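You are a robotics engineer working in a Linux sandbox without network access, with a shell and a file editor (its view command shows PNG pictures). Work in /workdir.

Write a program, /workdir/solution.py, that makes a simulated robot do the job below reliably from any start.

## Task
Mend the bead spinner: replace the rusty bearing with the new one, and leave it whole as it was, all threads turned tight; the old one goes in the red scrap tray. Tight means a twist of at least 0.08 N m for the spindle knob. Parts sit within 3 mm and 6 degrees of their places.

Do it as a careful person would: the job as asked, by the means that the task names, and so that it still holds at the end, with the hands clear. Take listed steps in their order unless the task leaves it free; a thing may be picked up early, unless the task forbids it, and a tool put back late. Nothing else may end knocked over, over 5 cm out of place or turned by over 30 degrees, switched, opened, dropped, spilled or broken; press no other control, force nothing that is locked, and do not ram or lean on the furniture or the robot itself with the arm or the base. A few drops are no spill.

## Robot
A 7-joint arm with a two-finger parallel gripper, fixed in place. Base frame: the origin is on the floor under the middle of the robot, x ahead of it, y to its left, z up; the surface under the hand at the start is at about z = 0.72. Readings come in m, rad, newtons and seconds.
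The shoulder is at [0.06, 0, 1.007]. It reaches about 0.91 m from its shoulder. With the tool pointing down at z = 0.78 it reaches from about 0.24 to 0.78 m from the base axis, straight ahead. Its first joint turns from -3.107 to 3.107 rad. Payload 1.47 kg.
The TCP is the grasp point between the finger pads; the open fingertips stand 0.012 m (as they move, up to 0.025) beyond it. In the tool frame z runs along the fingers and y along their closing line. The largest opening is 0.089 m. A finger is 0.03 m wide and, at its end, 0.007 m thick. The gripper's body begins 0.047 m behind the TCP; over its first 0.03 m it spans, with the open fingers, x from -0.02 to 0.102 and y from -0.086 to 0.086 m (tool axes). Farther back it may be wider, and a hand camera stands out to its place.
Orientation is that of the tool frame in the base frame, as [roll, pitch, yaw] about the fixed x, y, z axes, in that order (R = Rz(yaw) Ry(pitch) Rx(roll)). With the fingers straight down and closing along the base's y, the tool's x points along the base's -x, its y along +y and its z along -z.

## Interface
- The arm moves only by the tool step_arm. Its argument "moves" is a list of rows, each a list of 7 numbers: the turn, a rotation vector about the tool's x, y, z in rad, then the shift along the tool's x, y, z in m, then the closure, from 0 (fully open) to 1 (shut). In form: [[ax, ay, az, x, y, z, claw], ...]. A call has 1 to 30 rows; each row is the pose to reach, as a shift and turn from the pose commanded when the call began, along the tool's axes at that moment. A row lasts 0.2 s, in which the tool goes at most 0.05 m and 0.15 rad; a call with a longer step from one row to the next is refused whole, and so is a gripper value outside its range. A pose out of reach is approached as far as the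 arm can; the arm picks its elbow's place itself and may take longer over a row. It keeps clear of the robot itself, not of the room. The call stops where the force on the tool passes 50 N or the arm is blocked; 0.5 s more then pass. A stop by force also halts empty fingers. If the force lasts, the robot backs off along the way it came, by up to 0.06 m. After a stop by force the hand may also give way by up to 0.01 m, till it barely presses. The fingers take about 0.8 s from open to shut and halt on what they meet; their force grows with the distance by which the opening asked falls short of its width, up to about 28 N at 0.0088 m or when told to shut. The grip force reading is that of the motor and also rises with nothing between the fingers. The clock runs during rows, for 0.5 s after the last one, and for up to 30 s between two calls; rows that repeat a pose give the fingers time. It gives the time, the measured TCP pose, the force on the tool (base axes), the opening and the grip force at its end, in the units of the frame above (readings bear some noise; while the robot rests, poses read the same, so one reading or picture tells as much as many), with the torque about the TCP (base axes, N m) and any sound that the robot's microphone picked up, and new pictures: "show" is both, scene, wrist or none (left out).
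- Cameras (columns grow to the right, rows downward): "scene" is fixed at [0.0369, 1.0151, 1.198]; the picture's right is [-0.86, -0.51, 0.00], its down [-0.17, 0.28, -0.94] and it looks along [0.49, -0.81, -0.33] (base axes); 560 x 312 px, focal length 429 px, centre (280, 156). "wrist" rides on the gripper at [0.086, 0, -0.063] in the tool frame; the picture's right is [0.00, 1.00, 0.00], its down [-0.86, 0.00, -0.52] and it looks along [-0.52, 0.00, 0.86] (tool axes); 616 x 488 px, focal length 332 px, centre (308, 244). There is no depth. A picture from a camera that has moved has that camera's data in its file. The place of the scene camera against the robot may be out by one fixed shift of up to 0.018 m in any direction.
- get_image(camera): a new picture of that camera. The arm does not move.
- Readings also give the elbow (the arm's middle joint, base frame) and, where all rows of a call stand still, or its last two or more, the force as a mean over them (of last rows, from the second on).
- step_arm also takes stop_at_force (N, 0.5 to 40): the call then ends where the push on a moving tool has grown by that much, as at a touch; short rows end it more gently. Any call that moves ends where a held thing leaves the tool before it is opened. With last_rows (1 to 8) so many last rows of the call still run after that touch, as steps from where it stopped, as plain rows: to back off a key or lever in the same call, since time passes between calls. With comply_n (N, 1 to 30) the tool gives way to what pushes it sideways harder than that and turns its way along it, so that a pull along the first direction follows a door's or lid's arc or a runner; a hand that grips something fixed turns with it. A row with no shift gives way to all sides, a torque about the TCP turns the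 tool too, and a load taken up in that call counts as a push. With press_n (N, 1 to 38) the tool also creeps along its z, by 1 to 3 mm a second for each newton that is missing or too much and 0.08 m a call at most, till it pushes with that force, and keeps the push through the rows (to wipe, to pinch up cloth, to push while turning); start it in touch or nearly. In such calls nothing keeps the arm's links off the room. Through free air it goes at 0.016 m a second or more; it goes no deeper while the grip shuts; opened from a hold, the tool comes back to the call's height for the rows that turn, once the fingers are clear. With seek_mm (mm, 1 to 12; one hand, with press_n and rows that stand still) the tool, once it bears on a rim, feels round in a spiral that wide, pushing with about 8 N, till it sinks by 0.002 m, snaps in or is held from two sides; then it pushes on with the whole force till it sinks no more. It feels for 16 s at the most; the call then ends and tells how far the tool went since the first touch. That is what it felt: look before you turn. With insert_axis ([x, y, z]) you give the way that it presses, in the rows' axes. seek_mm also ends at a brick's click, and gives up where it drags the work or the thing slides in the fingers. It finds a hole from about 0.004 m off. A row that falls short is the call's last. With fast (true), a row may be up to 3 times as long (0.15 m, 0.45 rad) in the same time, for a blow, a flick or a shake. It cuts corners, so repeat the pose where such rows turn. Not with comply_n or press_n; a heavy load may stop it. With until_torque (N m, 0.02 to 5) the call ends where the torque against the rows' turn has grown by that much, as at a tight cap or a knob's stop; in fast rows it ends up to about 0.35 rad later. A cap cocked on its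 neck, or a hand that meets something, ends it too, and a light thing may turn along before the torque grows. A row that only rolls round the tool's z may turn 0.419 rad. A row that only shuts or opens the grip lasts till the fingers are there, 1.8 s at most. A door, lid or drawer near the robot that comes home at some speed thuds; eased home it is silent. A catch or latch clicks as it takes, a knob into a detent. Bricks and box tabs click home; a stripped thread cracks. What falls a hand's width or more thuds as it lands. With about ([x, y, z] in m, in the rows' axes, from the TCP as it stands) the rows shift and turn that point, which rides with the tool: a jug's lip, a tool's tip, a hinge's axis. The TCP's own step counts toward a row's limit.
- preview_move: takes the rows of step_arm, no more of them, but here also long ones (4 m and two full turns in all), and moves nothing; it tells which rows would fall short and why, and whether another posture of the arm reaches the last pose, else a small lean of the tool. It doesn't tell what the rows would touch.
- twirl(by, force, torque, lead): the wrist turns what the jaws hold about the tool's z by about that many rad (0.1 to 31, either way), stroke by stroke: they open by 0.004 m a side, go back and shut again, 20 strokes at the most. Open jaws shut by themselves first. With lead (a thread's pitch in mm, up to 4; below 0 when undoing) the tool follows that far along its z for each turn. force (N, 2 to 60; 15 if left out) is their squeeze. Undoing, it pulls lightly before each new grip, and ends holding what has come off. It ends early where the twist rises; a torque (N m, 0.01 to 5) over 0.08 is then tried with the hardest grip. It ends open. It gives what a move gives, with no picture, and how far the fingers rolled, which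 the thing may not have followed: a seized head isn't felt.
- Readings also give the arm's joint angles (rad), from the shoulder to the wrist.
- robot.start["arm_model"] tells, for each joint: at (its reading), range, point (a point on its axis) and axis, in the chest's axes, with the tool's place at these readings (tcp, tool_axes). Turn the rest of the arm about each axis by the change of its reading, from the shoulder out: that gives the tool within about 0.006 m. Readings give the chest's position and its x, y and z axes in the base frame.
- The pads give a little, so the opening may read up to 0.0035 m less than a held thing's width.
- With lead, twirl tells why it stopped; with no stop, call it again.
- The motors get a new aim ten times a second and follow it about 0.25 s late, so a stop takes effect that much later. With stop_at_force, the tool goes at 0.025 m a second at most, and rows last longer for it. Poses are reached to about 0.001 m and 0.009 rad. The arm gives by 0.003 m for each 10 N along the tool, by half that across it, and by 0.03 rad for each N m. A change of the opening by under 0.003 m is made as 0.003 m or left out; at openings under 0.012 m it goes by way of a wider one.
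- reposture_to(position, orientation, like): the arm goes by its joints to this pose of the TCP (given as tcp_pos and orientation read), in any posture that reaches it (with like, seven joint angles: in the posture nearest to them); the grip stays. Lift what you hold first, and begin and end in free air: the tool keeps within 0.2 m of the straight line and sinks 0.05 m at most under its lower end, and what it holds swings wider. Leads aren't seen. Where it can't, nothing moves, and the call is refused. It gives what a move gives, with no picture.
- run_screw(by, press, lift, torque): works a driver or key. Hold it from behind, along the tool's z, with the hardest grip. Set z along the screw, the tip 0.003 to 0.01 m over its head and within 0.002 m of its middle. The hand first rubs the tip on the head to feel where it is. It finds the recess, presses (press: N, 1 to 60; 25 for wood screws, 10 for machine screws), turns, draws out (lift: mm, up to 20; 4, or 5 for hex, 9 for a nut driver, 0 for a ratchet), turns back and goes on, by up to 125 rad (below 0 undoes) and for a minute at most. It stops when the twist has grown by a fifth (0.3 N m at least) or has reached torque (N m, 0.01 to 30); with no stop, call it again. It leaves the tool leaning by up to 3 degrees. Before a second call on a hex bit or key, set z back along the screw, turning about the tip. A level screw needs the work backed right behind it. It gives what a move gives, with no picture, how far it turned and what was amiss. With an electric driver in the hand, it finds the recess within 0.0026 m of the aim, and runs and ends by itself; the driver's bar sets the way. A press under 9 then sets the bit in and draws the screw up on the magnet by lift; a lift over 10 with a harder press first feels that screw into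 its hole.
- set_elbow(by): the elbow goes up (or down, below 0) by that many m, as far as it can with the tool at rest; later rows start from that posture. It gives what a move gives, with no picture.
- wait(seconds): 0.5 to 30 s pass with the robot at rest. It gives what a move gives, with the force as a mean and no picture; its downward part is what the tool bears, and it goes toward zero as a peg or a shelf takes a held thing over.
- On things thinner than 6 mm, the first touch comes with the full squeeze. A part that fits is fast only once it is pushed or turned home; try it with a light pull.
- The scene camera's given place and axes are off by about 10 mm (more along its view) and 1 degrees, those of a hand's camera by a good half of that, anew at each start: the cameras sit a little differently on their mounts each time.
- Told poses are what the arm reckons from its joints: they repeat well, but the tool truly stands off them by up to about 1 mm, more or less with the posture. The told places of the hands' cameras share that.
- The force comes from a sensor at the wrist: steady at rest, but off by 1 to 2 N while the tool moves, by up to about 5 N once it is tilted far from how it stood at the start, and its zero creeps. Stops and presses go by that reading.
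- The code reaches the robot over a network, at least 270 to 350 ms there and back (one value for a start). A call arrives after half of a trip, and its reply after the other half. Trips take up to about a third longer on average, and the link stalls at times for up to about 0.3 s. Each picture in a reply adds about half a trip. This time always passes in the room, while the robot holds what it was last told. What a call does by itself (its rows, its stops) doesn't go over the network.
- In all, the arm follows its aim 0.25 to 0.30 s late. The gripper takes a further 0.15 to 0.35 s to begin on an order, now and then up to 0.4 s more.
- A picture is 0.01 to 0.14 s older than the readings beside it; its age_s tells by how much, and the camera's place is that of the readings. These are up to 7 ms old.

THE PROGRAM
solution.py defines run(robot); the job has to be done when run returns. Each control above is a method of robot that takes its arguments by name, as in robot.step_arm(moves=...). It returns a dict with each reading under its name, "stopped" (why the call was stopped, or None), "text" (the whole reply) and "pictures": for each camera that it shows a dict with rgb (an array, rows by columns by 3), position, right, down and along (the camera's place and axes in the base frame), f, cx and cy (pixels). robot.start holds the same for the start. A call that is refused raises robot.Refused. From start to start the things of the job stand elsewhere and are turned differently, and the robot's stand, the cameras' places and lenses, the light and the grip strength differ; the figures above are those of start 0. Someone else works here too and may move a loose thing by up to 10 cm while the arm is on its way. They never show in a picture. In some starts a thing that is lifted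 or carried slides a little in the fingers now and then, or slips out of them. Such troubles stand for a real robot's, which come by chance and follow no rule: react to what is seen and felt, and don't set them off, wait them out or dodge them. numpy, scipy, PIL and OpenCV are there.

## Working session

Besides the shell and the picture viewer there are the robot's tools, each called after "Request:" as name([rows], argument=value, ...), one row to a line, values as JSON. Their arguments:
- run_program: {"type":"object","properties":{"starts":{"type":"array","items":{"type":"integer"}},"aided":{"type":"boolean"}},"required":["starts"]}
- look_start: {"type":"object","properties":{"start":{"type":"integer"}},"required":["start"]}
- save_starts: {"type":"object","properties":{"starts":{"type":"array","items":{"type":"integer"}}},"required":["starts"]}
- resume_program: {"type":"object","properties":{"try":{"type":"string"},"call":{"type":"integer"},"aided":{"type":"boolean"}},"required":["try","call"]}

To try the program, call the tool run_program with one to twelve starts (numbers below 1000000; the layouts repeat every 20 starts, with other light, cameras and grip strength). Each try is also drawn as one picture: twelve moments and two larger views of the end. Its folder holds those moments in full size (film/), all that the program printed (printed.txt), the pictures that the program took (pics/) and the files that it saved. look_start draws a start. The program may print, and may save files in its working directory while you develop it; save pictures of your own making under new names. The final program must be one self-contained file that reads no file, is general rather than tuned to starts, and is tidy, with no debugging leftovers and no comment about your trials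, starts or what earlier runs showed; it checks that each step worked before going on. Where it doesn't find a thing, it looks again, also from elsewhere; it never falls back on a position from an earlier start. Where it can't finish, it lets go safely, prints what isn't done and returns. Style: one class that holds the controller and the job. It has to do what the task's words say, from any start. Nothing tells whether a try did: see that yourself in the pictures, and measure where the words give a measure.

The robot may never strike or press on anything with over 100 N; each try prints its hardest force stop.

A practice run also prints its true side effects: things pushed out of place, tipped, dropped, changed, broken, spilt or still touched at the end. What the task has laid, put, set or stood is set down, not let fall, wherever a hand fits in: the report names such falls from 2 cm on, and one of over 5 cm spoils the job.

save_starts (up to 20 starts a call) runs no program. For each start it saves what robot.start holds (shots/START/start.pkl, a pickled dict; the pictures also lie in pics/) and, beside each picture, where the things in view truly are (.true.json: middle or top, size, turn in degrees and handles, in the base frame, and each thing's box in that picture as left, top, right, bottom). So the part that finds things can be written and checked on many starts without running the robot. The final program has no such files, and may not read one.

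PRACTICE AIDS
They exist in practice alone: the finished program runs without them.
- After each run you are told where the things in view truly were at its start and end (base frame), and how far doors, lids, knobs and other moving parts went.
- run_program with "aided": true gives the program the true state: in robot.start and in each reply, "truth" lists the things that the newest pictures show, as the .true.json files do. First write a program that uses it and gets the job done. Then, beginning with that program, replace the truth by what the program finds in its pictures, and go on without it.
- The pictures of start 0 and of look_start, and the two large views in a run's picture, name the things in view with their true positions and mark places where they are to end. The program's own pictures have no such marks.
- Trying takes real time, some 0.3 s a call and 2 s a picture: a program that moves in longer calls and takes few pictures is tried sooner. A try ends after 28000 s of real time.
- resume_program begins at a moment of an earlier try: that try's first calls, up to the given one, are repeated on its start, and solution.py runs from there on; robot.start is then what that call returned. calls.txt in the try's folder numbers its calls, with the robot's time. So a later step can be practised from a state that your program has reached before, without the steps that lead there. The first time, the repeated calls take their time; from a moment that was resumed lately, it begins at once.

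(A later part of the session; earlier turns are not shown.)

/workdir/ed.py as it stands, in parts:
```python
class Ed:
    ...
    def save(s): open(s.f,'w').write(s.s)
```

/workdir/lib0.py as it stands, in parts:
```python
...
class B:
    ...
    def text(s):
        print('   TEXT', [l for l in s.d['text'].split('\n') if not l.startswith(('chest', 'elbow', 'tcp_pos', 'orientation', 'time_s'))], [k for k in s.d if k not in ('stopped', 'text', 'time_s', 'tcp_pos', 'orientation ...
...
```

```bash
cd /workdir; sed -n 400,760p solution.py
```

```text
            if all(np.linalg.norm((best - place)[:2]) > size for place, size in taken):
                hints.append((votes.max(), best))
            votes[np.linalg.norm(grid - best, axis=1) < 1.5 * radius] = 0.0
        return hints

    def spot(self, view, name, centre, span):
        """Places on the mat, within span of the centre, where that thing is seen upright, the best first."""
        grid, finds = centre + self.square(span, THINGS[name].radius / 8), []
        for _, hint in self.hints(view, name, grid[self.inside_mat(grid) > 0]):
            size = view.f * THINGS[name].radius / np.linalg.norm(hint - view.pos - view.rot @ self.eye)
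            find = self.fit_upright(view, name, hint, max(3.0, 0.15 * size))
            if find.score > 0.6 and abs(find.swell) < 0.7 + 0.05 * size:
                finds.append(find)
        return [find.origin for find in sorted(finds, key=lambda find: -find.score)]

    @staticmethod
    def tilted(part, tilt, heading):
        """The pose of a tilted part as a function of its middle and of a further swing of its heading."""
        def pose_of(values):
            swung = heading + values[3] * math.sin(tilt) / part.radius
            axes = Rotation.from_rotvec([tilt * math.cos(swung), tilt * math.sin(swung), 0.0]).as_matrix()
            return values[:3] - axes[:, 2] * part.height / 2, axes
        return pose_of

    def posture(self, views, name, near):
        """Fit a part that may rest in any way near a place to several views; None if it isn't there."""
        part, solids = THINGS[name], self.solids_of(name)
        ticks = np.linspace(-part.radius, part.radius, 9)
        middles = near + part.height / 2 * UP + np.stack(np.meshgrid(ticks, ticks, 1.5 * ticks), -1).reshape(-1, 3)
        views = [view for view in views if np.mean(self.in_sight(view, near + solids[0])) > 0.4] or views
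        finds = []
        for tilt in np.radians(part.tilts):
            guesses = []
            for heading in np.linspace(0, 2 * math.pi, 1 + round(9 * math.sin(tilt)), endpoint=False):
                offset, axes = self.tilted(part, tilt, heading)(np.zeros(4))
                votes = sum(self.votes(view, name, middles + offset, axes) for view in views)
                guesses.append((votes.max(), heading, *middles[votes.argmax()], 0.0))
            for _, heading, *guess in sorted(guesses)[-4:]:
                find = self.fit(views, name, solids, self.tilted(part, tilt, heading), guess, 3 + 300 * part.radius)
                sunk = self.support(find.origin) - (find.origin + solids[0] @ find.axes.T)[:, 2].min()
                find.tilt = tilt
                find.merit = find.score - 0.05 * abs(find.swell) - 40 * max(sunk, 0.0) - 0.07 * (tilt > 0)
                if name == "knob":
                    find.merit += 0.1 * sum(self.bore_shows(view, find) for view in views)
                if find.score > 0.4 and abs(find.swell) < 1.0 + 30 * part.radius and sunk < 0.006:
                    finds.append(find)
        return max(finds, key=lambda find: find.merit, default=None)

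    def bore_shows(self, view, find):
        """From 1 to -1: whether an underside that faces the camera has its dark bore."""
        if find.axes[:, 2] @ view.rot @ self.gaze[:, 2] < 0.3:
            return 0.0
        mouth, face = (np.median(self.sample(view.maps["bright"], self.project(
            view, find.origin + self.revolve([(radius, 0.0)]) @ find.axes.T))) for radius in (0.0015, 0.006))
        return np.clip(4 * (1 - mouth / (face + 0.01)) - 0.6, -1, 1)

    def patch(self, view, colour, threshold, height):
        """The rectangle round the largest area of a colour, on the plane at that height."""
        mask = (cv2.GaussianBlur(view.maps[colour], (0, 0), 2) > threshold).astype(np.uint8)
        outlines = cv2.findContours(mask, cv2.RETR_EXTERNAL, cv2.CHAIN_APPROX_SIMPLE)[0]
        if not outlines:
            return None
        corners = self.on_plane(view, max(outlines, key=cv2.contourArea)[:, 0].astype(float), height)
        middle, sides, degrees = cv2.minAreaRect(corners[:, :2].astype(np.float32))
        heading = math.radians(degrees + 90 * (sides[0] > sides[1]))
        across = np.array([math.cos(heading), math.sin(heading), 0.0])
        across *= np.sign(across[:2] @ middle)
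        return Record(middle=np.r_[middle, self.level], sides=np.sort(sides), heading=heading,
                      across=across, along=np.cross(UP, across))

    # -------------------------------------------------------------- finding

    def overview(self, centre):
        """A picture of the whole board, from a posture with the elbow up."""
        rot = self.attitude(0.0, -0.35)
        pos = self.vantage(centre, rot, 0.44)
        if self.pos[2] < pos[2] - 0.08:
            self.move(np.r_[self.pos[:2], pos[2] - 0.03], step=0.03)
        if not self.held:
            self.claw, heading = 0.0, self.bearing_of(pos)
            try:
                self.note(self.robot.reposture_to(
                    position=pos.tolist(), orientation=Rotation.from_matrix(rot).as_euler("xyz").tolist(),
                    like=[heading, 0.1, 0.0, 1.5, 0.0, 1.8, heading - math.pi]))
            except self.robot.Refused:
                self.unwind()
        self.move(pos, rot, step=0.03, rest=3)
        return self.look()

    def mat_in(self, view):
        bluest = np.percentile(cv2.GaussianBlur(view.maps["mat"], (0, 0), 2), 96)
        mat = self.patch(view, "mat", bluest - 0.09, self.level)
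        return mat if mat and 0.08 < mat.sides[0] and mat.sides[1] < 0.8 else None

    def find_board(self):
        """Look round until the mat lies in the middle of an overview that shows its pegs."""
        mat = self.mat_in(self.look())
        sweep = [np.array([0.48 * math.cos(a), 0.48 * math.sin(a), self.level]) for a in (0.0, 0.7, -0.7)]
        for centre in ([mat.middle] if mat else []) + sweep:
            for _ in range(3):
                if not 0.3 < np.linalg.norm(centre[:2]) < 0.75:
                    break
                view = self.overview(centre)
                self.mat = self.mat_in(view)
                if not self.mat:
                    break
                if np.linalg.norm(self.mat.middle - centre) < 0.05:
                    wood = np.subtract(*(cv2.GaussianBlur(view.maps["warm"], (0, 0), blur) for blur in (3, 10)))
                    self.pegs = sorted(self.spot(view, "peg", centre + PEG_HEIGHT * UP, 0.33),
                                       key=lambda peg: -self.sample(wood, self.project(view, peg[None]))[0])[:2]
                    if len(self.pegs) == 2:
                        return view
                centre = self.mat.middle
        raise RuntimeError("the board with its pegs was not found")

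    def inside_mat(self, points):
        """How far points lie inside the mat's edge."""
        local = (points - self.mat.middle) @ np.c_[self.mat.across, self.mat.along]
        return (self.mat.sides / 2 - np.abs(local)).min(axis=-1)

    def support(self, points):
        """The height of what lies under points: the table, the board, the foot or the bowl."""
        top = THINGS["bowl"].seat + BOWL_FLOOR if "bowl" in self.stack else FOOT_HEIGHT
        off_axis = np.linalg.norm((points - self.places["foot"])[..., :2], axis=-1)
        return self.level - BOARD_HEIGHT * (self.inside_mat(points) < -0.01) + top * (off_axis < 0.042)

    def calibrate(self, view):
        """Solve the camera's mount and the pegs' places from views all round the pegs."""
        eye, gaze = self.eye, self.gaze
        sightings = [(view, k, self.project(view, peg)) for k, peg in enumerate(self.pegs)]
        start, felt = np.r_[np.zeros(6), np.ravel(self.pegs)], []

        def misfit(values):
            self.eye = eye + values[:3]
            self.gaze = gaze @ Rotation.from_rotvec(values[3:6]).as_matrix()
            self.pegs = list(values[6:].reshape(-1, 3))
            return np.concatenate([self.project(seen, self.pegs[k]) - pixel for seen, k, pixel in sightings]
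                                  + [values[:3] / 0.015, values[3:6] / 0.025, (values - start)[6:] / 0.1]
                                  + [(values[8::3] - PEG_HEIGHT - level) / 0.0002 for level in felt])

        for yaw, lean, distance in ((-0.3, -0.2, 0.3), (-1.57, -0.45, 0.19), (-1.57, 0.0, 0.22),
                                    (-2.9, 0.0, 0.23), (-2.2, 0.15, 0.32), (-1.57, 0.3, 0.26)):
            rot = self.attitude(yaw, lean)
            self.move(self.vantage(np.mean(self.pegs, axis=0), rot, distance), rot, rest=2)
            view = self.look()
            for k, peg in enumerate(self.pegs):
                sightings += [(view, k, self.project(view, place))
                              for place in self.spot(view, "peg", peg, 0.025)[:1]]
            misfit(least_squares(misfit, start, x_scale=0.01, loss="soft_l1").x)
        sightings = [(seen, k, pixel) for seen, k, pixel in sightings
                     if np.linalg.norm(self.project(seen, self.pegs[k]) - pixel) < 2.0]
        if len(sightings) < 11:
            return False
        felt += self.touch_mat(np.mean(self.pegs, axis=0) - PEG_HEIGHT * UP)
        misfit(least_squares(misfit, start, x_scale=0.01).x)
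        self.level = np.mean(self.pegs, axis=0)[2] - PEG_HEIGHT
        return True

    def touch_mat(self, spot):
        """The mat's height as the shut fingertips feel it, in a list that is empty if they don't."""
        self.claw, rot = 1.0 - 0.016 / OPENING, self.attitude(WORK_YAW)
        self.travel(spot + (FINGERTIP + 0.008) * UP, rot)
        touched = self.feel(spot + (FINGERTIP - 0.006) * UP, rot, force=3.0, step=0.001)
        level = self.pos[2] - FINGERTIP
        self.move(self.pos + 0.05 * UP, step=0.02)
        return [level] if touched and abs(level - spot[2]) < 0.004 else []

    def survey(self):
        for _ in range(3):
            if self.calibrate(self.find_board()):
                break
        else:
            raise RuntimeError("the camera could not be calibrated")
        self.mat = self.mat_in(self.overview(self.mat.middle)) or self.mat
        self.search("foot", "tray")
        with contextlib.suppress(RuntimeError):
            self.search("new bearing")

    def tray_in(self, view):
        tray = THINGS["tray"]
        patch = self.patch(view, tray.colour, 0.33, self.level + tray.height / 2)
        if not patch or patch.sides[0] < 0.05:
            return None
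        box = self.revolve(tray.outline)
        box[:, :2] += np.sign(box[:, :2]) * (tray.half - tray.outline[0][0])
        find = self.fit([view], "tray", [box],
                        lambda v: (np.r_[v[:2], self.level], Rotation.from_euler("z", v[2]).as_matrix()),
                        [*patch.middle[:2], patch.heading], 10)
        if find.score < 0.5:
            return None
        self.tray_axes = find.axes
        return find.origin

    def detect(self, view, name, centre, span):
        """Where the view shows that thing within span of the centre, or None."""
        if name == "tray":
            return self.tray_in(view)
        return next(iter(self.spot(view, name, centre, span)), None)

    def search(self, *names):
        """Look for upright things over the whole board, from several sides if need be."""
        missing = list(names)
        for across, along in ((0.0, 0.0), (0.0, 0.15), (0.0, -0.15), (0.08, 0.0)):
            view = self.overview(self.mat.middle + across * self.mat.across + along * self.mat.along)
            for name in list(missing):
                place = self.detect(view, name, self.mat.middle, 0.33)
                if place is not None:
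                    self.places[name] = place
                    missing.remove(name)
            if not missing:
                return
        raise RuntimeError("could not find the " + " or the ".join(missing))

    def close_in(self, name, pose_for):
        """Go to pose_for(its place) and look, until the thing is where it was expected."""
        for _ in range(6):
            expected = self.places[name]
            self.travel(*pose_for(expected))
            view = self.look()
            place = self.detect(view, name, expected, 0.01)
            if place is None:
                place = self.detect(view, name, expected, 0.12)
            if place is not None:
                self.places[name] = place
                if np.linalg.norm(place - expected) < 0.006:
                    return view
            elif name in ("foot", "tray"):
                self.search(name)
            else:
                raise InterruptedError("the %s does not stand where it was" % name)
        raise RuntimeError("could not get a steady sight of the " + name)

    def peer(self, target, yaw, lean):
        """A picture of a place from fairly close, with the hand above the spindle's height."""
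        rot = self.attitude(min(yaw, self.bearing_of(target) - 0.3), lean)
        pos = self.vantage(target, rot, 0.28)
        self.move(np.r_[pos[:2], max(pos[2], self.level + SPINDLE_HEIGHT + 0.05)], rot, rest=2)
        return self.look()

    def resting_places(self, name):
        """A grid over the board, the spinner and the table round them, as far as the hand can work."""
        grid = self.mat.middle + self.square(0.5, THINGS[name].radius / 6)
        grid = grid[((grid - self.mat.middle) @ self.mat.across < self.mat.sides[0] / 2 + 0.03)
                    & (np.abs(np.linalg.norm(grid[:, :2], axis=1) - 0.5) < 0.25)]
        grid[:, 2] = np.where(self.on_spindle(grid), self.seat(name)[2], self.support(grid))
        return grid

    def trace(self, name):
        """Scan the board for a part in any posture, then look at the likeliest spots from four sides."""
        self.search("foot")
        grid, hints, tried = self.resting_places(name), [], []
        for along in (0.24, 0.08, -0.08, -0.24):
            view = self.peer(self.mat.middle + along * self.mat.along, -0.6, -0.45)
            hints += self.hints(view, name, grid)
        for vote, hint in sorted(hints, key=lambda hint: -hint[0]):
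            now, before = (sum(np.linalg.norm(hint - spot) < THINGS[name].radius for spot in spots)
                           for spots in (tried, self.leads))
            if now or before > 2 or len(tried) > 3:
                continue
            tried.append(hint)
            if name == "knob" and vote > 0.45 and self.in_bowl(hint):
                find = Record(origin=hint)
            else:
                find = self.posture([self.peer(hint, *side) for side in SIDES], name, hint)
            if find:
                self.leads.append(hint)
                return find
        return None

    def seat(self, name):
        """Where a part is when it is on the spindle."""
        risen = min(self.undone, THREAD_ANGLE) / (2 * math.pi) * THREAD_PITCH if name == "knob" else 0.0
        return self.places["foot"] + (THINGS[name].seat + risen) * UP

    def on_spindle(self, place):
        return np.linalg.norm((place - self.places["foot"])[..., :2], axis=-1) < 0.007

    def in_bowl(self, place):
        return self.support(place) > self.level + THINGS["bowl"].seat and not self.on_spindle(place)

    # ------------------------------------------------------------- handling

    def clamp(self, name, place, pos, rot, least=None):
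        """Come down round a part and shut the jaws; True if they hold its usual width, or the least one given."""
        self.move(np.r_[pos[:2], self.pos[2]], rot)
        self.descend(pos[2], rot, beyond=0.0)
        if self.pos[2] < pos[2] + (0.006 if least else 0.003):
            self.jaws(0.0)
            if self.width > least if least else self.holding(name):
                self.held, self.gripped, self.leads = name, self.width, []
                self.hold = self.rot.T @ (place - self.pos) * [1, 0, 1]
                return True
        self.release(name)
        return False

    def release(self, name, rise=0.04):
        self.held = None
        self.jaws(THINGS[name].width + 0.01)
        self.move(self.pos + rise * UP, step=0.015)

    def grip_on_spindle(self, name):
        """Locate the spindle from above and clamp its top part; True if that is held."""
        def pose_for(foot):
            rot = self.best_attitude(name, foot + THINGS[name].seat * UP, "foot")[0]
            return self.grasp(name, foot + (SPINDLE_HEIGHT + 0.02) * UP, rot), rot

        for _ in range(2):
            self.claw = 1.0 - (THINGS[name].width + 0.018) / OPENING
            self.close_in("foot", pose_for)
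            rot = pose_for(self.places["foot"])[1]
            if self.clamp(name, self.seat(name), self.grasp(name, self.seat(name), rot), rot):
                return True
        return False

    def twirl(self, by, **options):
        self.note(self.robot.twirl(by=by, lead=math.copysign(1000 * THREAD_PITCH, by), **options))
        self.undone = max(self.undone - math.copysign(self.reply["fingers rolled"], by), 0.0)

    def comes_free(self, tare):
        """Try the held knob with a light pull, and go back down if it is fast."""
        for _ in range(4):
            self.move(self.pos + 0.0015 * UP, step=0.001, rest=3)
            if self.reply["ft_force"][2] < tare - 2.5:
                self.move(self.pos - 0.0012 * UP, step=0.001)
                return False
        return True

    def unscrew(self):
        """Turn the knob until it is off its thread; True if it is then in the hand."""
        for _ in range(8):
            if not self.grip_on_spindle("knob"):
                return False
            if self.undone > THREAD_ANGLE and self.comes_free(self.reply["ft_force"][2]):
                return True
            self.twirl(-min(max(THREAD_ANGLE + 4.0 - self.undone, 3.0), 31.0), force=20)
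            if self.holding("knob"):
                self.undone = max(self.undone, THREAD_ANGLE + 1.0)
                return True
            self.release("knob", 0.03)
            self.unwind()
        raise RuntimeError("the knob does not come off")

    def draw_off(self, name):
        """Take the top part off the spindle."""
        if not (self.unscrew() if name == "knob" else self.grip_on_spindle(name)):
            raise InterruptedError("the %s is not on the spindle" % name)
        rise = self.level + SPINDLE_HEIGHT + 0.018 - (self.pos + self.rot @ self.hold)[2]
        if self.feel(self.pos + rise * UP, force=7.0, step=0.005):
            self.move(self.pos - 0.002 * UP)
            self.release(name)
        else:
            self.stack.remove(name)
        if name == "knob":
            self.unwind()

    def pick_up(self, name):
        """Take a part that stands on the board."""
        part, steep = THINGS[name], self.attitude(WORK_YAW, -0.4)

        def pose_for(place, above=0.055):
            rot, gap = self.best_attitude(name, place)
```

```bash
cd /workdir; sed -n 760,1080p solution.py
```

```text
            rot, gap = self.best_attitude(name, place)
            if gap < 0.001:
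                raise InterruptedError("the %s is hemmed in" % name)
            return self.grasp(name, place, rot) + above * UP, rot

        for _ in range(2):
            self.claw, views = 1.0 - (part.width + 0.018) / OPENING, []
            if part.lean:
                views.append(self.close_in(name, lambda place: (self.vantage(place, steep, 0.22), steep)))
            views.append(self.close_in(name, pose_for))
            place = self.rest_place(name, views) if part.lean else self.places[name]
            if self.clamp(name, place, *pose_for(place, 0.0)):
                del self.places[name]
                self.move(self.pos + 0.012 * UP, step=0.003)
                return
        raise InterruptedError("the %s could not be gripped" % name)

    def rest_place(self, name, views):
        """Settle from two views whether a bearing lies on the mat or on a peg, and where."""
        find = self.fit(views, name, self.solids_of(name), lambda place: (place, np.eye(3)), self.places[name], 8)
        raised = find.origin[2] - self.level > PEG_HEIGHT / 2
        place = self.detect(views[-1], name, np.r_[find.origin[:2], self.level + PEG_HEIGHT * raised], 0.012)
        if find.score < 0.5 or place is None:
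            raise InterruptedError("the %s does not lie flat" % name)
        if raised and name == "new bearing":
            self.pegs[2:] = [place]
        return place

    def lower(self, name, place, rot):
        """Stand the held part at a place and let go; False if something is in the way."""
        pos = place - rot @ self.hold
        pos[2] = max(pos[2], self.lowest(rot))
        self.travel(pos + 0.035 * UP, rot)
        self.descend(pos[2], rot, beyond=0.008)
        if self.pos[2] > pos[2] + SLIDE:
            self.move(self.pos + 0.03 * UP, step=0.015)
            return False
        self.places[name] = np.r_[(self.pos + self.rot @ self.hold)[:2], place[2]]
        self.release(name)
        return True

    def park(self, name, rot=None):
        """Stand the held part on a free spot of the mat, on the side away from the tray."""
        part, mat, points = THINGS[name], self.mat, self.obstacles(name)
        rot = self.attitude(WORK_YAW, part.lean) if rot is None else rot
        away = mat.along * np.sign(mat.along @ (mat.middle - self.places["tray"]))
        aim = mat.middle + part.parking @ np.array([mat.across, away])
        others = [(place, THINGS[other].radius + 0.02) for other, place in self.places.items()]
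        others += [(peg, THINGS["peg"].radius) for peg in self.pegs]

        def merit(spot):
            room = min(np.linalg.norm((spot - place)[:2]) - size for place, size in others)
            room = min(room, self.inside_mat(spot)) - part.radius
            gap = self.clearance(spot - rot @ self.hold, rot, part.width + 0.018, points)
            return (min(room, 0.025) + min(gap, 0.012) + 5 * min(room, gap, 0.0)
                    - 0.1 * np.linalg.norm(spot - aim) - max(0.0, 0.36 - np.linalg.norm(spot[:2])))

        spots = aim + self.square(0.45, 0.015)
        spots = sorted(spots[self.inside_mat(spots) > part.radius], key=merit, reverse=True)
        for _ in range(3):
            if self.lower(name, spots[0], rot):
                return True
            spots = [spot for spot in spots if np.linalg.norm(spot - spots[0]) > part.radius + 0.04]
        raise RuntimeError("there is no room for the " + name)

    def discard(self, name):
        """Stand the held part in the middle of the tray; True if it is then in there."""
        def attitude(tray):
            return self.best_attitude(name, tray + TRAY_FLOOR * UP, "tray")[0]

        def pose_for(tray):
            rot = attitude(tray) @ Rotation.from_euler("y", LEAN - 0.15).as_matrix()
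            return self.vantage(tray, rot, 0.28) - 0.05 * rot[:, 0], rot

        self.close_in("tray", pose_for)
        if not self.lower(name, self.places["tray"] + TRAY_FLOOR * UP, attitude(self.places["tray"])):
            return False
        view = self.close_in("tray", pose_for)
        floor = self.places["tray"] + TRAY_FLOOR * UP
        self.places[name] = next(iter(self.spot(view, name, floor, 0.03)), self.places[name])
        return np.linalg.norm(self.places[name] - floor) < 0.04

    def over_tip(self, name):
        """Bring the held part over the spindle; the TCP's height there and with the part seated."""
        rest = self.seat(name)[2] - self.level

        def pose_for(foot):
            rot = self.best_attitude(name, foot + rest * UP, "foot")[0]
            return foot + (SPINDLE_HEIGHT + 0.018) * UP - rot @ self.hold, rot

        self.close_in("foot", pose_for)
        hover, rot = pose_for(self.places["foot"])
        self.move(hover, rot, rest=3)
        return hover[2], hover[2] - (SPINDLE_HEIGHT + 0.018 - rest), rot

    def slide_on(self, name):
        """Slide the held part down the spindle; True once it bears on its seat."""
        for _ in range(3):
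            hover, seated, rot = self.over_tip(name)
            for _ in range(6):
                if not self.descend(seated, rot):
                    break
                caught = self.pos[2]
                if caught > seated + 0.002:
                    self.press(8, comply_n=1)
                if self.pos[2] < caught - 0.0015:
                    continue
                if caught < seated + SLIDE:
                    self.release(name, hover - self.pos[2])
                    return self.confirm(name)
                self.press(3, seek_mm=4)
            self.move(np.r_[self.pos[:2], hover], step=0.006)
        self.park(name)
        return False

    def confirm(self, name):
        """True if a part that was let go on the spindle is seen there, or at least nowhere else."""
        find = self.fit_upright(self.look(), name, self.seat(name), 8)
        if find.score > 0.6 and self.on_spindle(find.origin):
            self.stack.append(name)
        else:
            self.recover(name)
        return name in self.stack

    def start_thread(self):
        """Set the held knob on the spindle and turn it; True once the thread holds it."""
        for _ in range(3):
            hover, seated, rot = self.over_tip("knob")
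            tare = self.reply["ft_force"][2]
            if self.descend(seated, rot):
                self.press(8, comply_n=1)
                self.roll(START_TURN, step=0.2, press_n=4)
                if not self.comes_free(tare):
                    self.stack.append("knob")
                    self.undone = THREAD_ANGLE - START_TURN
                    return True
            self.move(np.r_[self.pos[:2], hover], step=0.006)
            self.unwind()
        return False

    def screw_on(self, name):
        """Start the knob on its thread and turn it home; True once it is tight."""
        if not self.start_thread():
            self.park(name)
            raise InterruptedError("the knob does not take the thread")
        home = False
        for _ in range(8):
            self.release(name, 0.03)
            self.unwind()
            if (home and self.undone > THREAD_ANGLE / 3) or not self.grip_on_spindle(name):
                return False
            if home and self.tighten():
                self.release(name)
                return True
            self.twirl(31.0, force=15, torque=1.5 * TIGHT)
            home = bool(self.stopped)
        raise RuntimeError("the knob does not turn tight")

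    def tighten(self):
        """Turn the held knob in small steps; True once its twist is well over the measure."""
        slack = self.reply["torque"][2]
        for _ in range(20):
            self.roll(0.04)
            if self.reply["torque"][2] - slack > 2 * TIGHT:
                return True
        return self.reply["torque"][2] - slack > 1.4 * TIGHT

    # ------------------------------------------------------------- mishaps

    def write_off(self, name):
        """Forget where a part is, unless it slipped while it was well down the spindle."""
        underside = self.pos + self.rot @ self.hold
        threaded = self.held and self.on_spindle(underside) and underside[2] < self.level + SPINDLE_HEIGHT - SLIDE
        self.places.pop(name, None)
        self.stack = [other for other in self.stack if other != name] + [name] * bool(threaded)
        self.release(name, max(self.level + SPINDLE_HEIGHT + 0.05 - self.pos[2], 0.01))

    def recover(self, name):
        """Find a lost part; one that is seen nowhere is felt for on the spindle."""
        find = self.trace(name)
        self.unseen = 0 if find else self.unseen + 1
        if self.unseen > 2:
            raise RuntimeError("the %s is nowhere to be found" % name)
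        if find is None or self.on_spindle(find.origin):
            self.stack.append(name)
            return
        place = np.r_[find.origin[:2], self.level]
        if name == "knob" and self.in_bowl(find.origin):
            self.fish_out(name, np.r_[place[:2], self.support(place)])
        elif find.tilt or abs(find.origin[2] - self.level) > 0.008 or self.best_attitude(name, place)[1] < 0.004:
            self.retrieve(name, find)
        else:
            self.places[name] = place

    def plan_grip(self, name, middle, axis):
        """How to take a part as it lies, and the attitude in which it then is nearest to upright."""
        part, points, step = THINGS[name], self.obstacles(name), min(self.support(middle) - self.level, 0.0)
        if step < 0:
            board = middle * [1, 1, 0] + self.level * UP + self.square(0.12, 0.005)
            points = np.r_[points, board[self.support(board) >= self.level]]
        points = points[np.linalg.norm(points - middle, axis=1) < 0.22]

        def plan(values):
            yaw, lean, aside, depth, margin = values
            rot = self.attitude(yaw, lean)
            pos = middle - rot @ [aside, 0.0, FINGERTIP - depth]
            sunk = max(self.lowest(rot) + step - pos[2], 0.0)
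            askew = min(abs(axis @ rot[:, 1]), 1.0)
            opening = 2 * margin + 2 * max(r * math.sqrt(1 - askew ** 2) + abs(z - part.grip) * askew
                                           for r, z in part.body if r <= part.width / 2)
            gap = min(self.clearance(pos, rot, opening, points), margin - 0.001, 0.004)
            tilt = math.atan2(axis @ np.cross(rot[:, 1], -UP), axis[2])
            ending = np.clip(lean - tilt, BACK_LEAN, LEAN)
            cost = (sunk - gap - min(gap, 0.0) + 0.015 * np.clip(askew - 0.06, 0.0, 0.25)
                    + 0.002 * max(abs(lean - tilt - ending), 0.25) + 0.0004 * abs(lean) + 0.0001 * abs(yaw - WORK_YAW)
                    + 0.03 * abs(aside) + 0.2 * max(abs(aside) - 0.007, 0.0) - 0.05 * depth - 0.2 * min(depth, 0.006))
            return Record(cost=cost, gap=gap, pos=pos + sunk * UP, rot=rot, opening=opening,
                          ending=self.attitude(WORK_YAW, ending))

        most = self.bearing_of(middle) - 0.2
        bounds = [(most - math.pi, most), (-0.85, 0.5), (-0.011, 0.011), (0.0, 0.011), (0.002, 0.006)]
        return plan(differential_evolution(lambda values: plan(values).cost, bounds, strategy="rand1bin",
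                                           maxiter=80, tol=0, polish=False).x)

    def retrieve(self, name, find):
        """Take a part as it lies and set it down in the open, turned as far upright as the hand can lean."""
        part = THINGS[name]
        middle = find.origin + part.grip * find.axes[:, 2]
        plan = self.plan_grip(name, middle, find.axes[:, 2])
        if plan.gap < -0.003:
            raise RuntimeError("the %s lies where the hand cannot get at it" % name)
        self.claw = 1.0 - plan.opening / OPENING
        self.travel(np.r_[plan.pos[:2], self.level + SPINDLE_HEIGHT + 0.05], plan.rot)
        if self.clamp(name, middle, plan.pos, plan.rot, least=0.009):
            self.hold -= plan.ending.T @ UP * max(part.grip, part.width / 2 * (find.tilt > 1))
            self.set_aside(name, plan.ending)

    def fish_out(self, name, place):
        """Take a part out of the bowl: the fingers go down astride the hub, then outwards to shut clear of it."""
        heading = math.atan2(*(place - self.places["foot"])[1::-1])
        outward = np.array([math.cos(heading), math.sin(heading), 0.0])
        most = self.bearing_of(place) - 0.2
        rot = self.attitude(most - (most - heading) % math.pi)
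        depth = SPINDLE_HEIGHT + 0.002 + PALM[0][1][2]
        self.claw = 1.0 - (THINGS[name].width + 0.01) / OPENING
        self.close_in("foot", lambda foot: (foot + 0.015 * outward + (SPINDLE_HEIGHT + 0.05) * UP, rot))
        self.move(np.r_[(self.places["foot"] + 0.015 * outward)[:2], self.pos[2]], rot)
        self.descend(self.level + depth, rot, beyond=0.0)
        if self.pos[2] > self.level + depth + 0.004:
            self.release(name)
            return
        self.jaws(THINGS[name].width + 0.003)
        if self.clamp(name, place, self.places["foot"] + 0.0215 * outward + depth * UP, rot, least=0.02):
            self.set_aside(name, None)

    def set_aside(self, name, rot):
        """Park a part that was taken anyhow; how it then stands is still to be seen."""
        self.move(self.pos + 0.012 * UP, step=0.003)
        self.park(name, rot)
        del self.places[name]

    # ------------------------------------------------------------------ job

    def transfer(self, name, put):
        """Take a part from wherever it is and put it; after a mishap, find it and begin again."""
        for _ in range(24):
            try:
                if self.held:
                    if put(name):
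                        return
                elif name in self.stack:
                    self.draw_off(name)
                elif name in self.places:
                    self.pick_up(name)
                else:
                    self.recover(name)
            except InterruptedError:
                self.write_off(name)
        raise RuntimeError("the %s could not be handled" % name)

    def withdraw(self):
        """Set down whatever is in the hand and lift the hand clear."""
        with contextlib.suppress(RuntimeError, InterruptedError, self.robot.Refused):
            if self.held and self.held not in self.stack:
                self.park(self.held)
        name, self.held = self.held, None
        if name:
            if name not in self.stack:
                self.descend(self.lowest(self.rot), self.rot)
            self.release(name)
        self.move(np.r_[self.pos[:2], max(self.pos[2], self.level + 0.26)], step=0.02)

    def run(self):
        steps = [("find the spinner, the tray and the new bearing", self.survey, ()),
                 ("take the knob off", self.transfer, ("knob", self.park)),
                 ("take the sleeve off", self.transfer, ("sleeve", self.park)),
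                 ("take the bowl off", self.transfer, ("bowl", self.park)),
                 ("put the rusty bearing in the tray", self.transfer, ("old bearing", self.discard)),
                 ("fit the new bearing", self.transfer, ("new bearing", self.slide_on)),
                 ("put the bowl back", self.transfer, ("bowl", self.slide_on)),
                 ("put the sleeve back", self.transfer, ("sleeve", self.slide_on)),
                 ("screw the knob tight", self.transfer, ("knob", self.screw_on))]
        for done, (_, step, arguments) in enumerate(steps):
            try:
                step(*arguments)
            except (RuntimeError, self.robot.Refused) as trouble:
                print("Stopped: %s. Not done: %s." % (trouble, "; ".join(s[0] for s in steps[done:])))
                break
        else:
            print("The spinner is mended.")
        self.withdraw()


def run(robot):
    SpinnerJob(robot).run()
```

```bash
cd /workdir; wc -l runs/024_start*/calls.txt; head -40 runs/024_start70/calls.txt | cut -c1-220; grep -il "left the tool\|thud" runs/024_start*/calls.txt; grep -i "left the tool\|thud" runs/024_start*/calls.txt | cut -c1-260
```

```text
  242 runs/024_start68/calls.txt
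  244 runs/024_start69/calls.txt
  334 runs/024_start70/calls.txt
  313 runs/024_start71/calls.txt
  244 runs/024_start72/calls.txt
  237 runs/024_start73/calls.txt
  237 runs/024_start74/calls.txt
  243 runs/024_start75/calls.txt
  242 runs/024_start76/calls.txt
  236 runs/024_start77/calls.txt
  343 runs/024_start78/calls.txt
  234 runs/024_start79/calls.txt
 3149 total
1 0.2 s get_image
2 1.9 s reposture_to
3 3.7 s step_arm
4 4.0 s get_image
5 7.8 s step_arm
6 8.2 s get_image
7 11.8 s step_arm
8 12.1 s get_image
9 14.4 s step_arm
10 14.7 s get_image
11 18.6 s step_arm
12 18.9 s get_image
13 21.6 s step_arm
14 22.0 s get_image
15 24.5 s step_arm
16 24.9 s get_image
17 26.5 s step_arm
18 28.4 s step_arm
19 30.9 s step_arm
20 33.9 s step_arm
21 35.6 s step_arm
22 38.5 s step_arm
23 40.9 s reposture_to
24 42.5 s step_arm
25 42.9 s get_image
26 44.4 s reposture_to
27 46.1 s step_arm
28 46.4 s get_image
29 47.9 s reposture_to
30 49.6 s step_arm
31 50.0 s get_image
32 54.2 s step_arm
33 55.5 s step_arm
34 55.8 s get_image
35 57.4 s step_arm
36 59.8 s step_arm
37 61.5 s step_arm
38 63.0 s step_arm
39 130.9 s twirl
40 132.0 s step_arm
```

View /workdir/runs/024_start70/film.png

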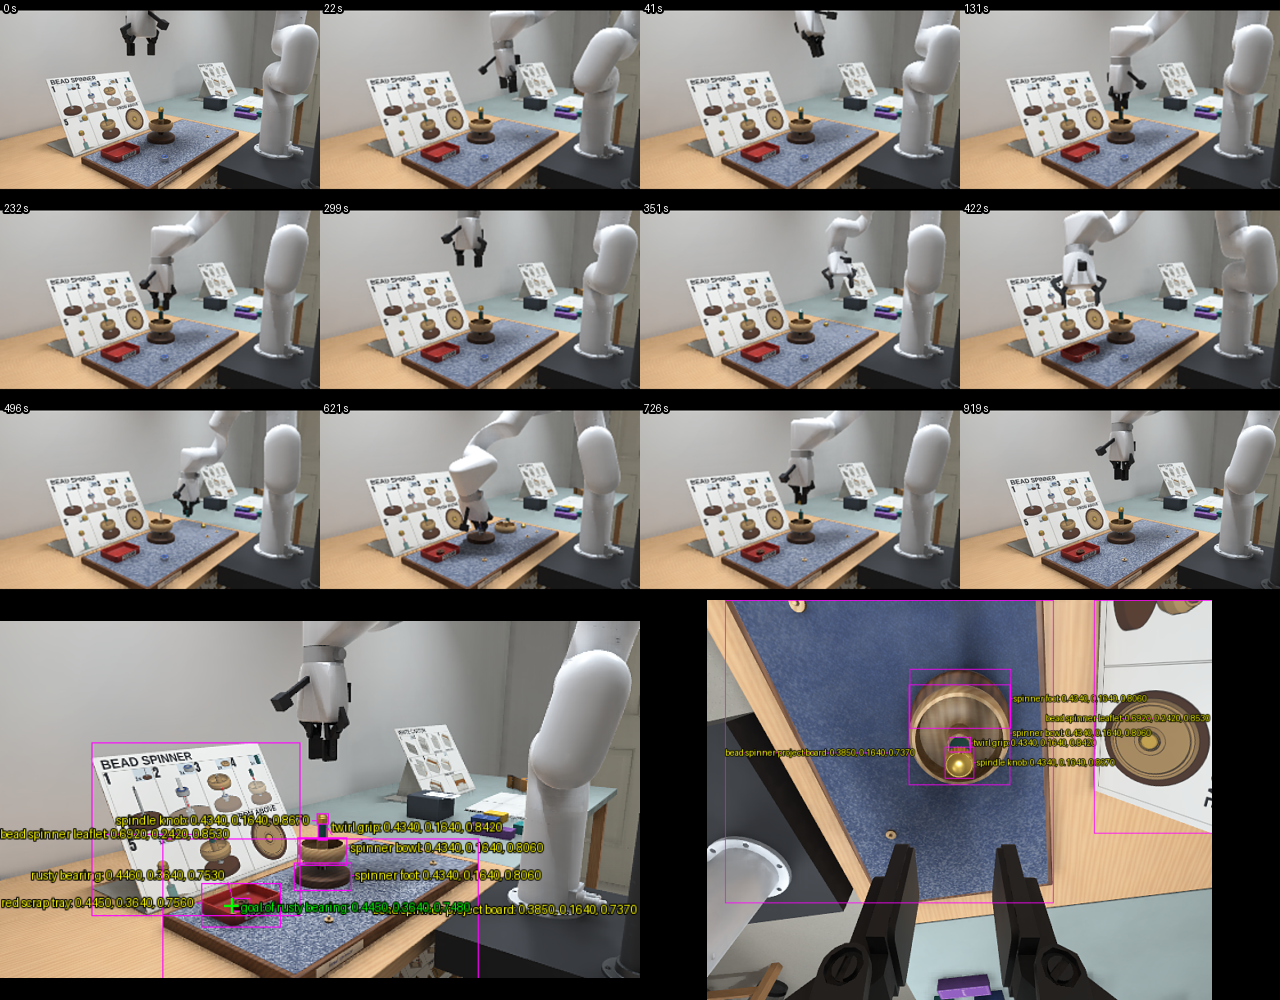

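View /workdir/runs/024_start71/film.png

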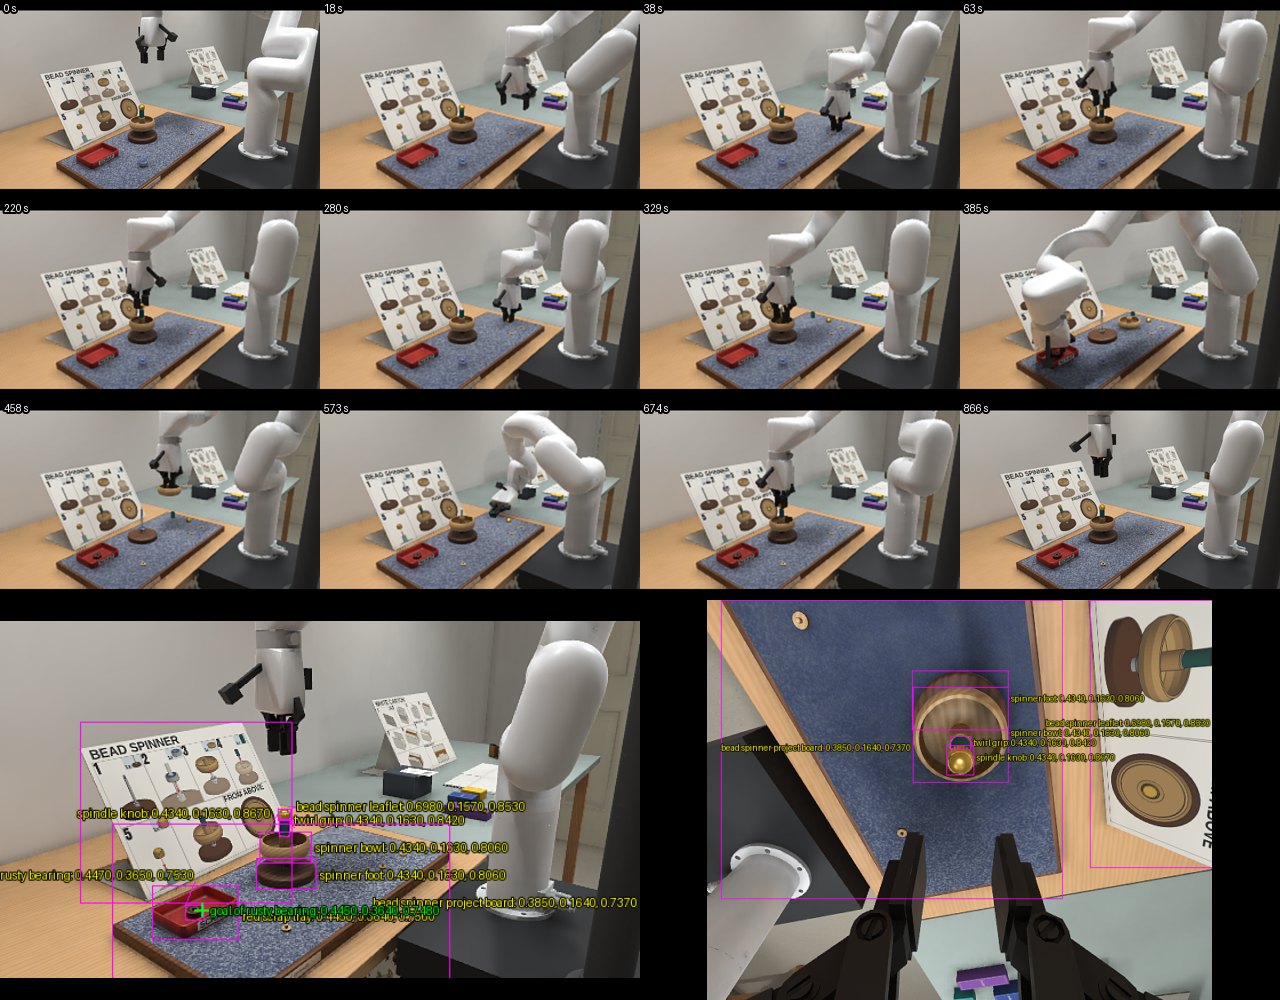

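View /workdir/runs/024_start78/film.png

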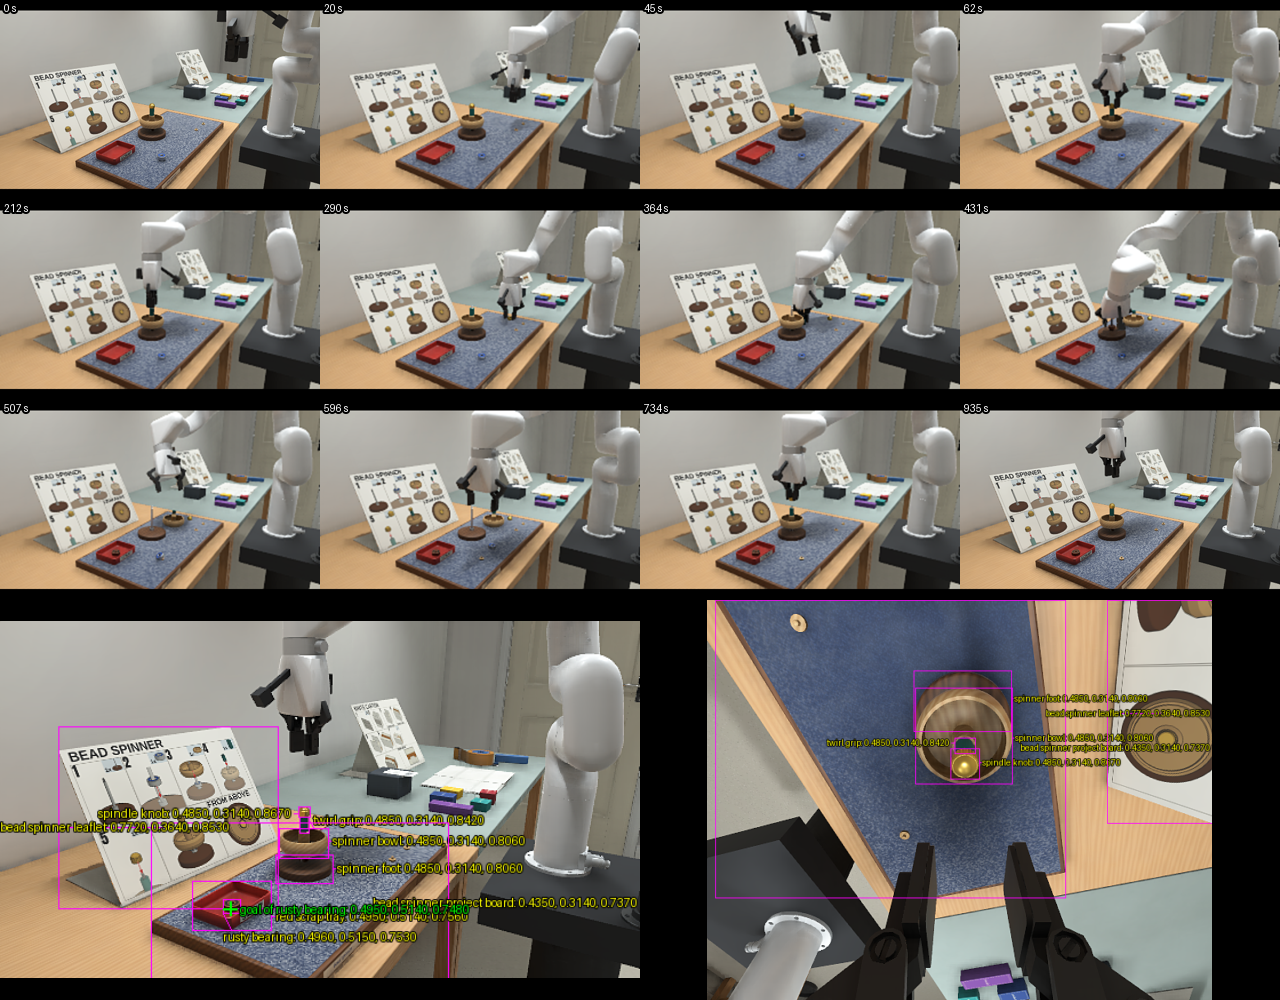

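```bash
cd /workdir; for s in 68 70 71 78; do echo == $s; awk '{t=$4; sub("step_arm","s",t); sub("get_image","I",t); sub("reposture_to","R",t); sub("twirl","T",t); printf "%s", t; if (t!="s") printf "(%d) ", $2} END {print ""}' runs/024_start$s/calls.txt; ls runs/024_start$s/pics | wc -l; done; ls runs/024_start70/pics | head
```

```text
== 68
I(0) R(2) sI(4) sI(8) sI(11) sI(14) sI(18) sI(21) sI(24) ssssssR(39) sI(41) R(42) sI(44) R(46) sI(48) ssI(53) ssssT(131) ssssI(137) ssssT(220) ssssI(226) ssssT(267) ssssssssssssI(292) ssssssssssssssI(324) sssssssssssssI(357) sssssssI(379) sssssssssI(396) ssI(401) sssI(408) ssssssssI(425) sssssssssI(446) ssI(451) ssssssssI(467) sssssI(481) ssI(486) ssssssssI(503) sssssssI(518) ssI(523) ssssssssI(540) sssssssssssssI(565) ssssT(635) ssssI(643) ssssT(708) ssssI(715) sssssssssssss
72
== 70
I(0) R(1) sI(4) sI(8) sI(12) sI(14) sI(18) sI(22) sI(24) ssssssR(40) sI(42) R(44) sI(46) R(47) sI(50) ssI(55) ssssT(130) ssssI(138) ssssT(219) ssssI(226) ssssT(265) ssssR(273) sI(275) sI(279) sI(282) sI(285) sI(288) sI(292) sI(295) sI(299) sI(302) ssI(308) ssssssssssssssR(336) sI(339) sI(342) sI(345) sI(348) sI(351) sI(354) sI(357) sI(360) sI(364) ssssssssssssssssR(416) sI(418) sI(421) sI(424) sI(427) sI(431) sI(434) sI(437) sI(440) sI(443) ssI(450) sssssssssssssI(478) ssssssssssssssI(510) ssssssssssssssI(545) ssssssI(565) ssssssssI(582) ssI(587) sssI(594) ssssssssI(612) sssssI(627) ssI(632) ssssssssI(649) sssssssI(666) ssI(671) ssssssssI(689) sssssI(700) ssI(706) ssssssssI(724) sssssssssssssI(751) ssssT(820) ssssI(828) ssssT(894) ssssI(901) ssssssssssss
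130
== 71
I(0) R(2) sI(4) R(6) sI(8) sI(12) sI(16) sI(18) sI(22) sI(25) sI(28) ssssssR(44) sI(47) R(48) sI(50) R(51) sI(53) ssI(59) ssssT(134) ssssI(140) ssssT(220) ssssI(227) ssssT(265) sssssssssssI(289) ssssssssssssssI(321) ssssssssssssssI(355) sssssssI(377) ssssssssssI(395) sssI(402) sssI(409) ssssssssI(425) sssssI(440) ssI(445) ssssssssI(461) sssssI(475) ssI(480) sssssssI(493) sssR(502) sI(504) sI(508) sI(511) sI(514) sI(517) sI(520) sI(523) sI(527) sI(530) ssssssssssssssssR(580) sI(582) sI(586) sI(589) sI(592) sI(595) sI(598) sI(601) sI(605) sI(608) ssI(615) ssssssssI(631) sssssssI(646) ssI(651) ssssssssI(668) ssssssssssssssI(696) ssssT(766) ssssI(773) ssssT(840) ssssI(847) ssssssssssssss
114
== 78
I(0) R(3) sI(5) sI(9) sI(13) sI(16) sI(20) sI(23) sI(26) ssssssR(42) sI(44) R(45) sI(47) R(48) sI(50) ssI(56) ssssT(134) sssssI(142) ssssT(211) sssssI(219) ssssT(274) ssssssssssI(297) sssssssssR(319) sI(321) sI(325) sI(327) sI(331) sI(334) sI(337) sI(341) sI(344) sI(348) ssI(355) sssssssssssssssI(388) ssssssssssssssI(423) sssssssI(444) sssssssssI(462) sssI(469) sssI(476) sssssssssR(496) sI(498) sI(501) sI(504) sI(507) sI(510) sI(514) sI(518) sI(521) sI(524) ssssssssssssssssR(572) sI(574) sI(577) sI(580) sI(582) sI(585) sI(589) sI(593) sI(596) sI(599) ssI(604) sssI(611) ssssssssI(628) sssssssI(646) ssI(651) ssssssssI(667) sssssI(681) ssI(686) sssssssI(702) sssssI(713) ssI(719) ssssssssI(736) ssssssssssssssI(763) ssssT(834) ssssI(841) ssssT(908) ssssI(915) ssssssssssssss
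132
000_scene.json
000_scene.png
000_wrist.json
000_wrist.png
001_wrist.json
001_wrist.png
004_wrist.json
004_wrist.png
007_wrist.json
007_wrist.png
```

```bash
cd /workdir; cat > /tmp/sheet.py <<'E'
import sys,json,glob,os
from PIL import Image, ImageDraw
run=sys.argv[1]; spans=[tuple(map(float,a.split('-'))) for a in sys.argv[3:]]
calls={}
for l in open(f'runs/{run}/calls.txt'):
    p=l.split(); calls[int(p[0])]=(float(p[1]),p[3])
items=[]
for f in sorted(glob.glob(f'runs/{run}/pics/*_wrist.png')):
    n=int(os.path.basename(f)[:3])
    t=calls.get(n,(0,))[0]
    if any(a<=t<=b for a,b in spans): items.append((n,t,f))
W,H=410,325
cols=4; rows=(len(items)+cols-1)//cols
S=Image.new('RGB',(W*cols,H*rows))
for k,(n,t,f) in enumerate(items):
    im=Image.open(f).convert('RGB').resize((W,H)); d=ImageDraw.Draw(im); d.rectangle((0,0,90,14),fill='black'); d.text((2,2),f'{n} {t:.0f}s',fill='yellow')
    S.paste(im,(k%cols*W,k//cols*H))
S.save(sys.argv[2]); print(len(items))
E
python3 /tmp/sheet.py 024_start70 /tmp/s70.png 226-227 275-276 292-293 308-309 339-340 354-365 418-419 434-435 450-451
python3 /tmp/sheet.py 024_start71 /tmp/s71.png 289-290 321-322 355-356 475-476 493-505 520-531 608-616
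python3 /tmp/sheet.py 024_start78 /tmp/s78.png 297-298 321-322 337-338 344-356 469-477 498-499 514-525 574-575 604-605
ls runs/024_start70/pics | sed -n 1,130p | tr '\n' ' ' | cut -c1-600; cat runs/024_start70/pics/004_wrist.json
```

```text
4
1
3
000_scene.json 000_scene.png 000_wrist.json 000_wrist.png 001_wrist.json 001_wrist.png 004_wrist.json 004_wrist.png 007_wrist.json 007_wrist.png 009_wrist.json 009_wrist.png 012_wrist.json 012_wrist.png 014_wrist.json 014_wrist.png 017_wrist.json 017_wrist.png 019_wrist.json 019_wrist.png 031_wrist.json 031_wrist.png 035_wrist.json 035_wrist.png 038_wrist.json 038_wrist.png 042_wrist.json 042_wrist.png 054_wrist.json 054_wrist.png 066_wrist.json 066_wrist.png 080_wrist.json 080_wrist.png 082_wrist.json 082_wrist.png 085_wrist.json 085_wrist.png 087_wrist.json 087_wrist.png 089_wrist.json 089_w
{"position": [0.3354, 0.1629, 1.1754], "right": [-0.0023, 1.0, 0.0039], "down": [0.9817, 0.0016, 0.1904], "along": [0.1903, 0.0043, -0.9817], "f": 332.1, "cx": 308.0, "cy": 244.0, "age_s": 0.028}
```

```bash
cd /workdir; cat > /tmp/sheet.py <<'E'
import sys,json,glob,os
from PIL import Image, ImageDraw
run=sys.argv[1]; spans=[tuple(map(float,a.split('-'))) for a in sys.argv[3:]]
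times=[float(l.split()[1]) for l in open(f'runs/{run}/calls.txt') if 'get_image' in l]
files=sorted(glob.glob(f'runs/{run}/pics/*_wrist.png'))[1:]
print(len(times),len(files))
items=[(t,f) for t,f in zip(times,files) if any(a<=t<=b for a,b in spans)]
W,H=410,325
cols=4; rows=(len(items)+cols-1)//cols
S=Image.new('RGB',(W*cols,H*rows))
for k,(t,f) in enumerate(items):
    im=Image.open(f).convert('RGB').resize((W,H)); d=ImageDraw.Draw(im); d.rectangle((0,0,90,14),fill='black'); d.text((2,2),f'{os.path.basename(f)[:3]} {t:.0f}s',fill='yellow')
    S.paste(im,(k%cols*W,k//cols*H))
S.save(sys.argv[2]); print(len(items))
E
python3 /tmp/sheet.py 024_start70 /tmp/s70.png 226-227 275-276 292-293 308-309 339-340 354-365 418-419 434-435 450-451
python3 /tmp/sheet.py 024_start71 /tmp/s71.png 289-290 321-322 355-356 475-476 493-505 520-531 608-616
python3 /tmp/sheet.py 024_start78 /tmp/s78.png 297-298 321-322 337-338 344-356 469-477 498-499 514-519 574-575 604-605
```

```text
63 63
12
55 55
12
64 64
13
```

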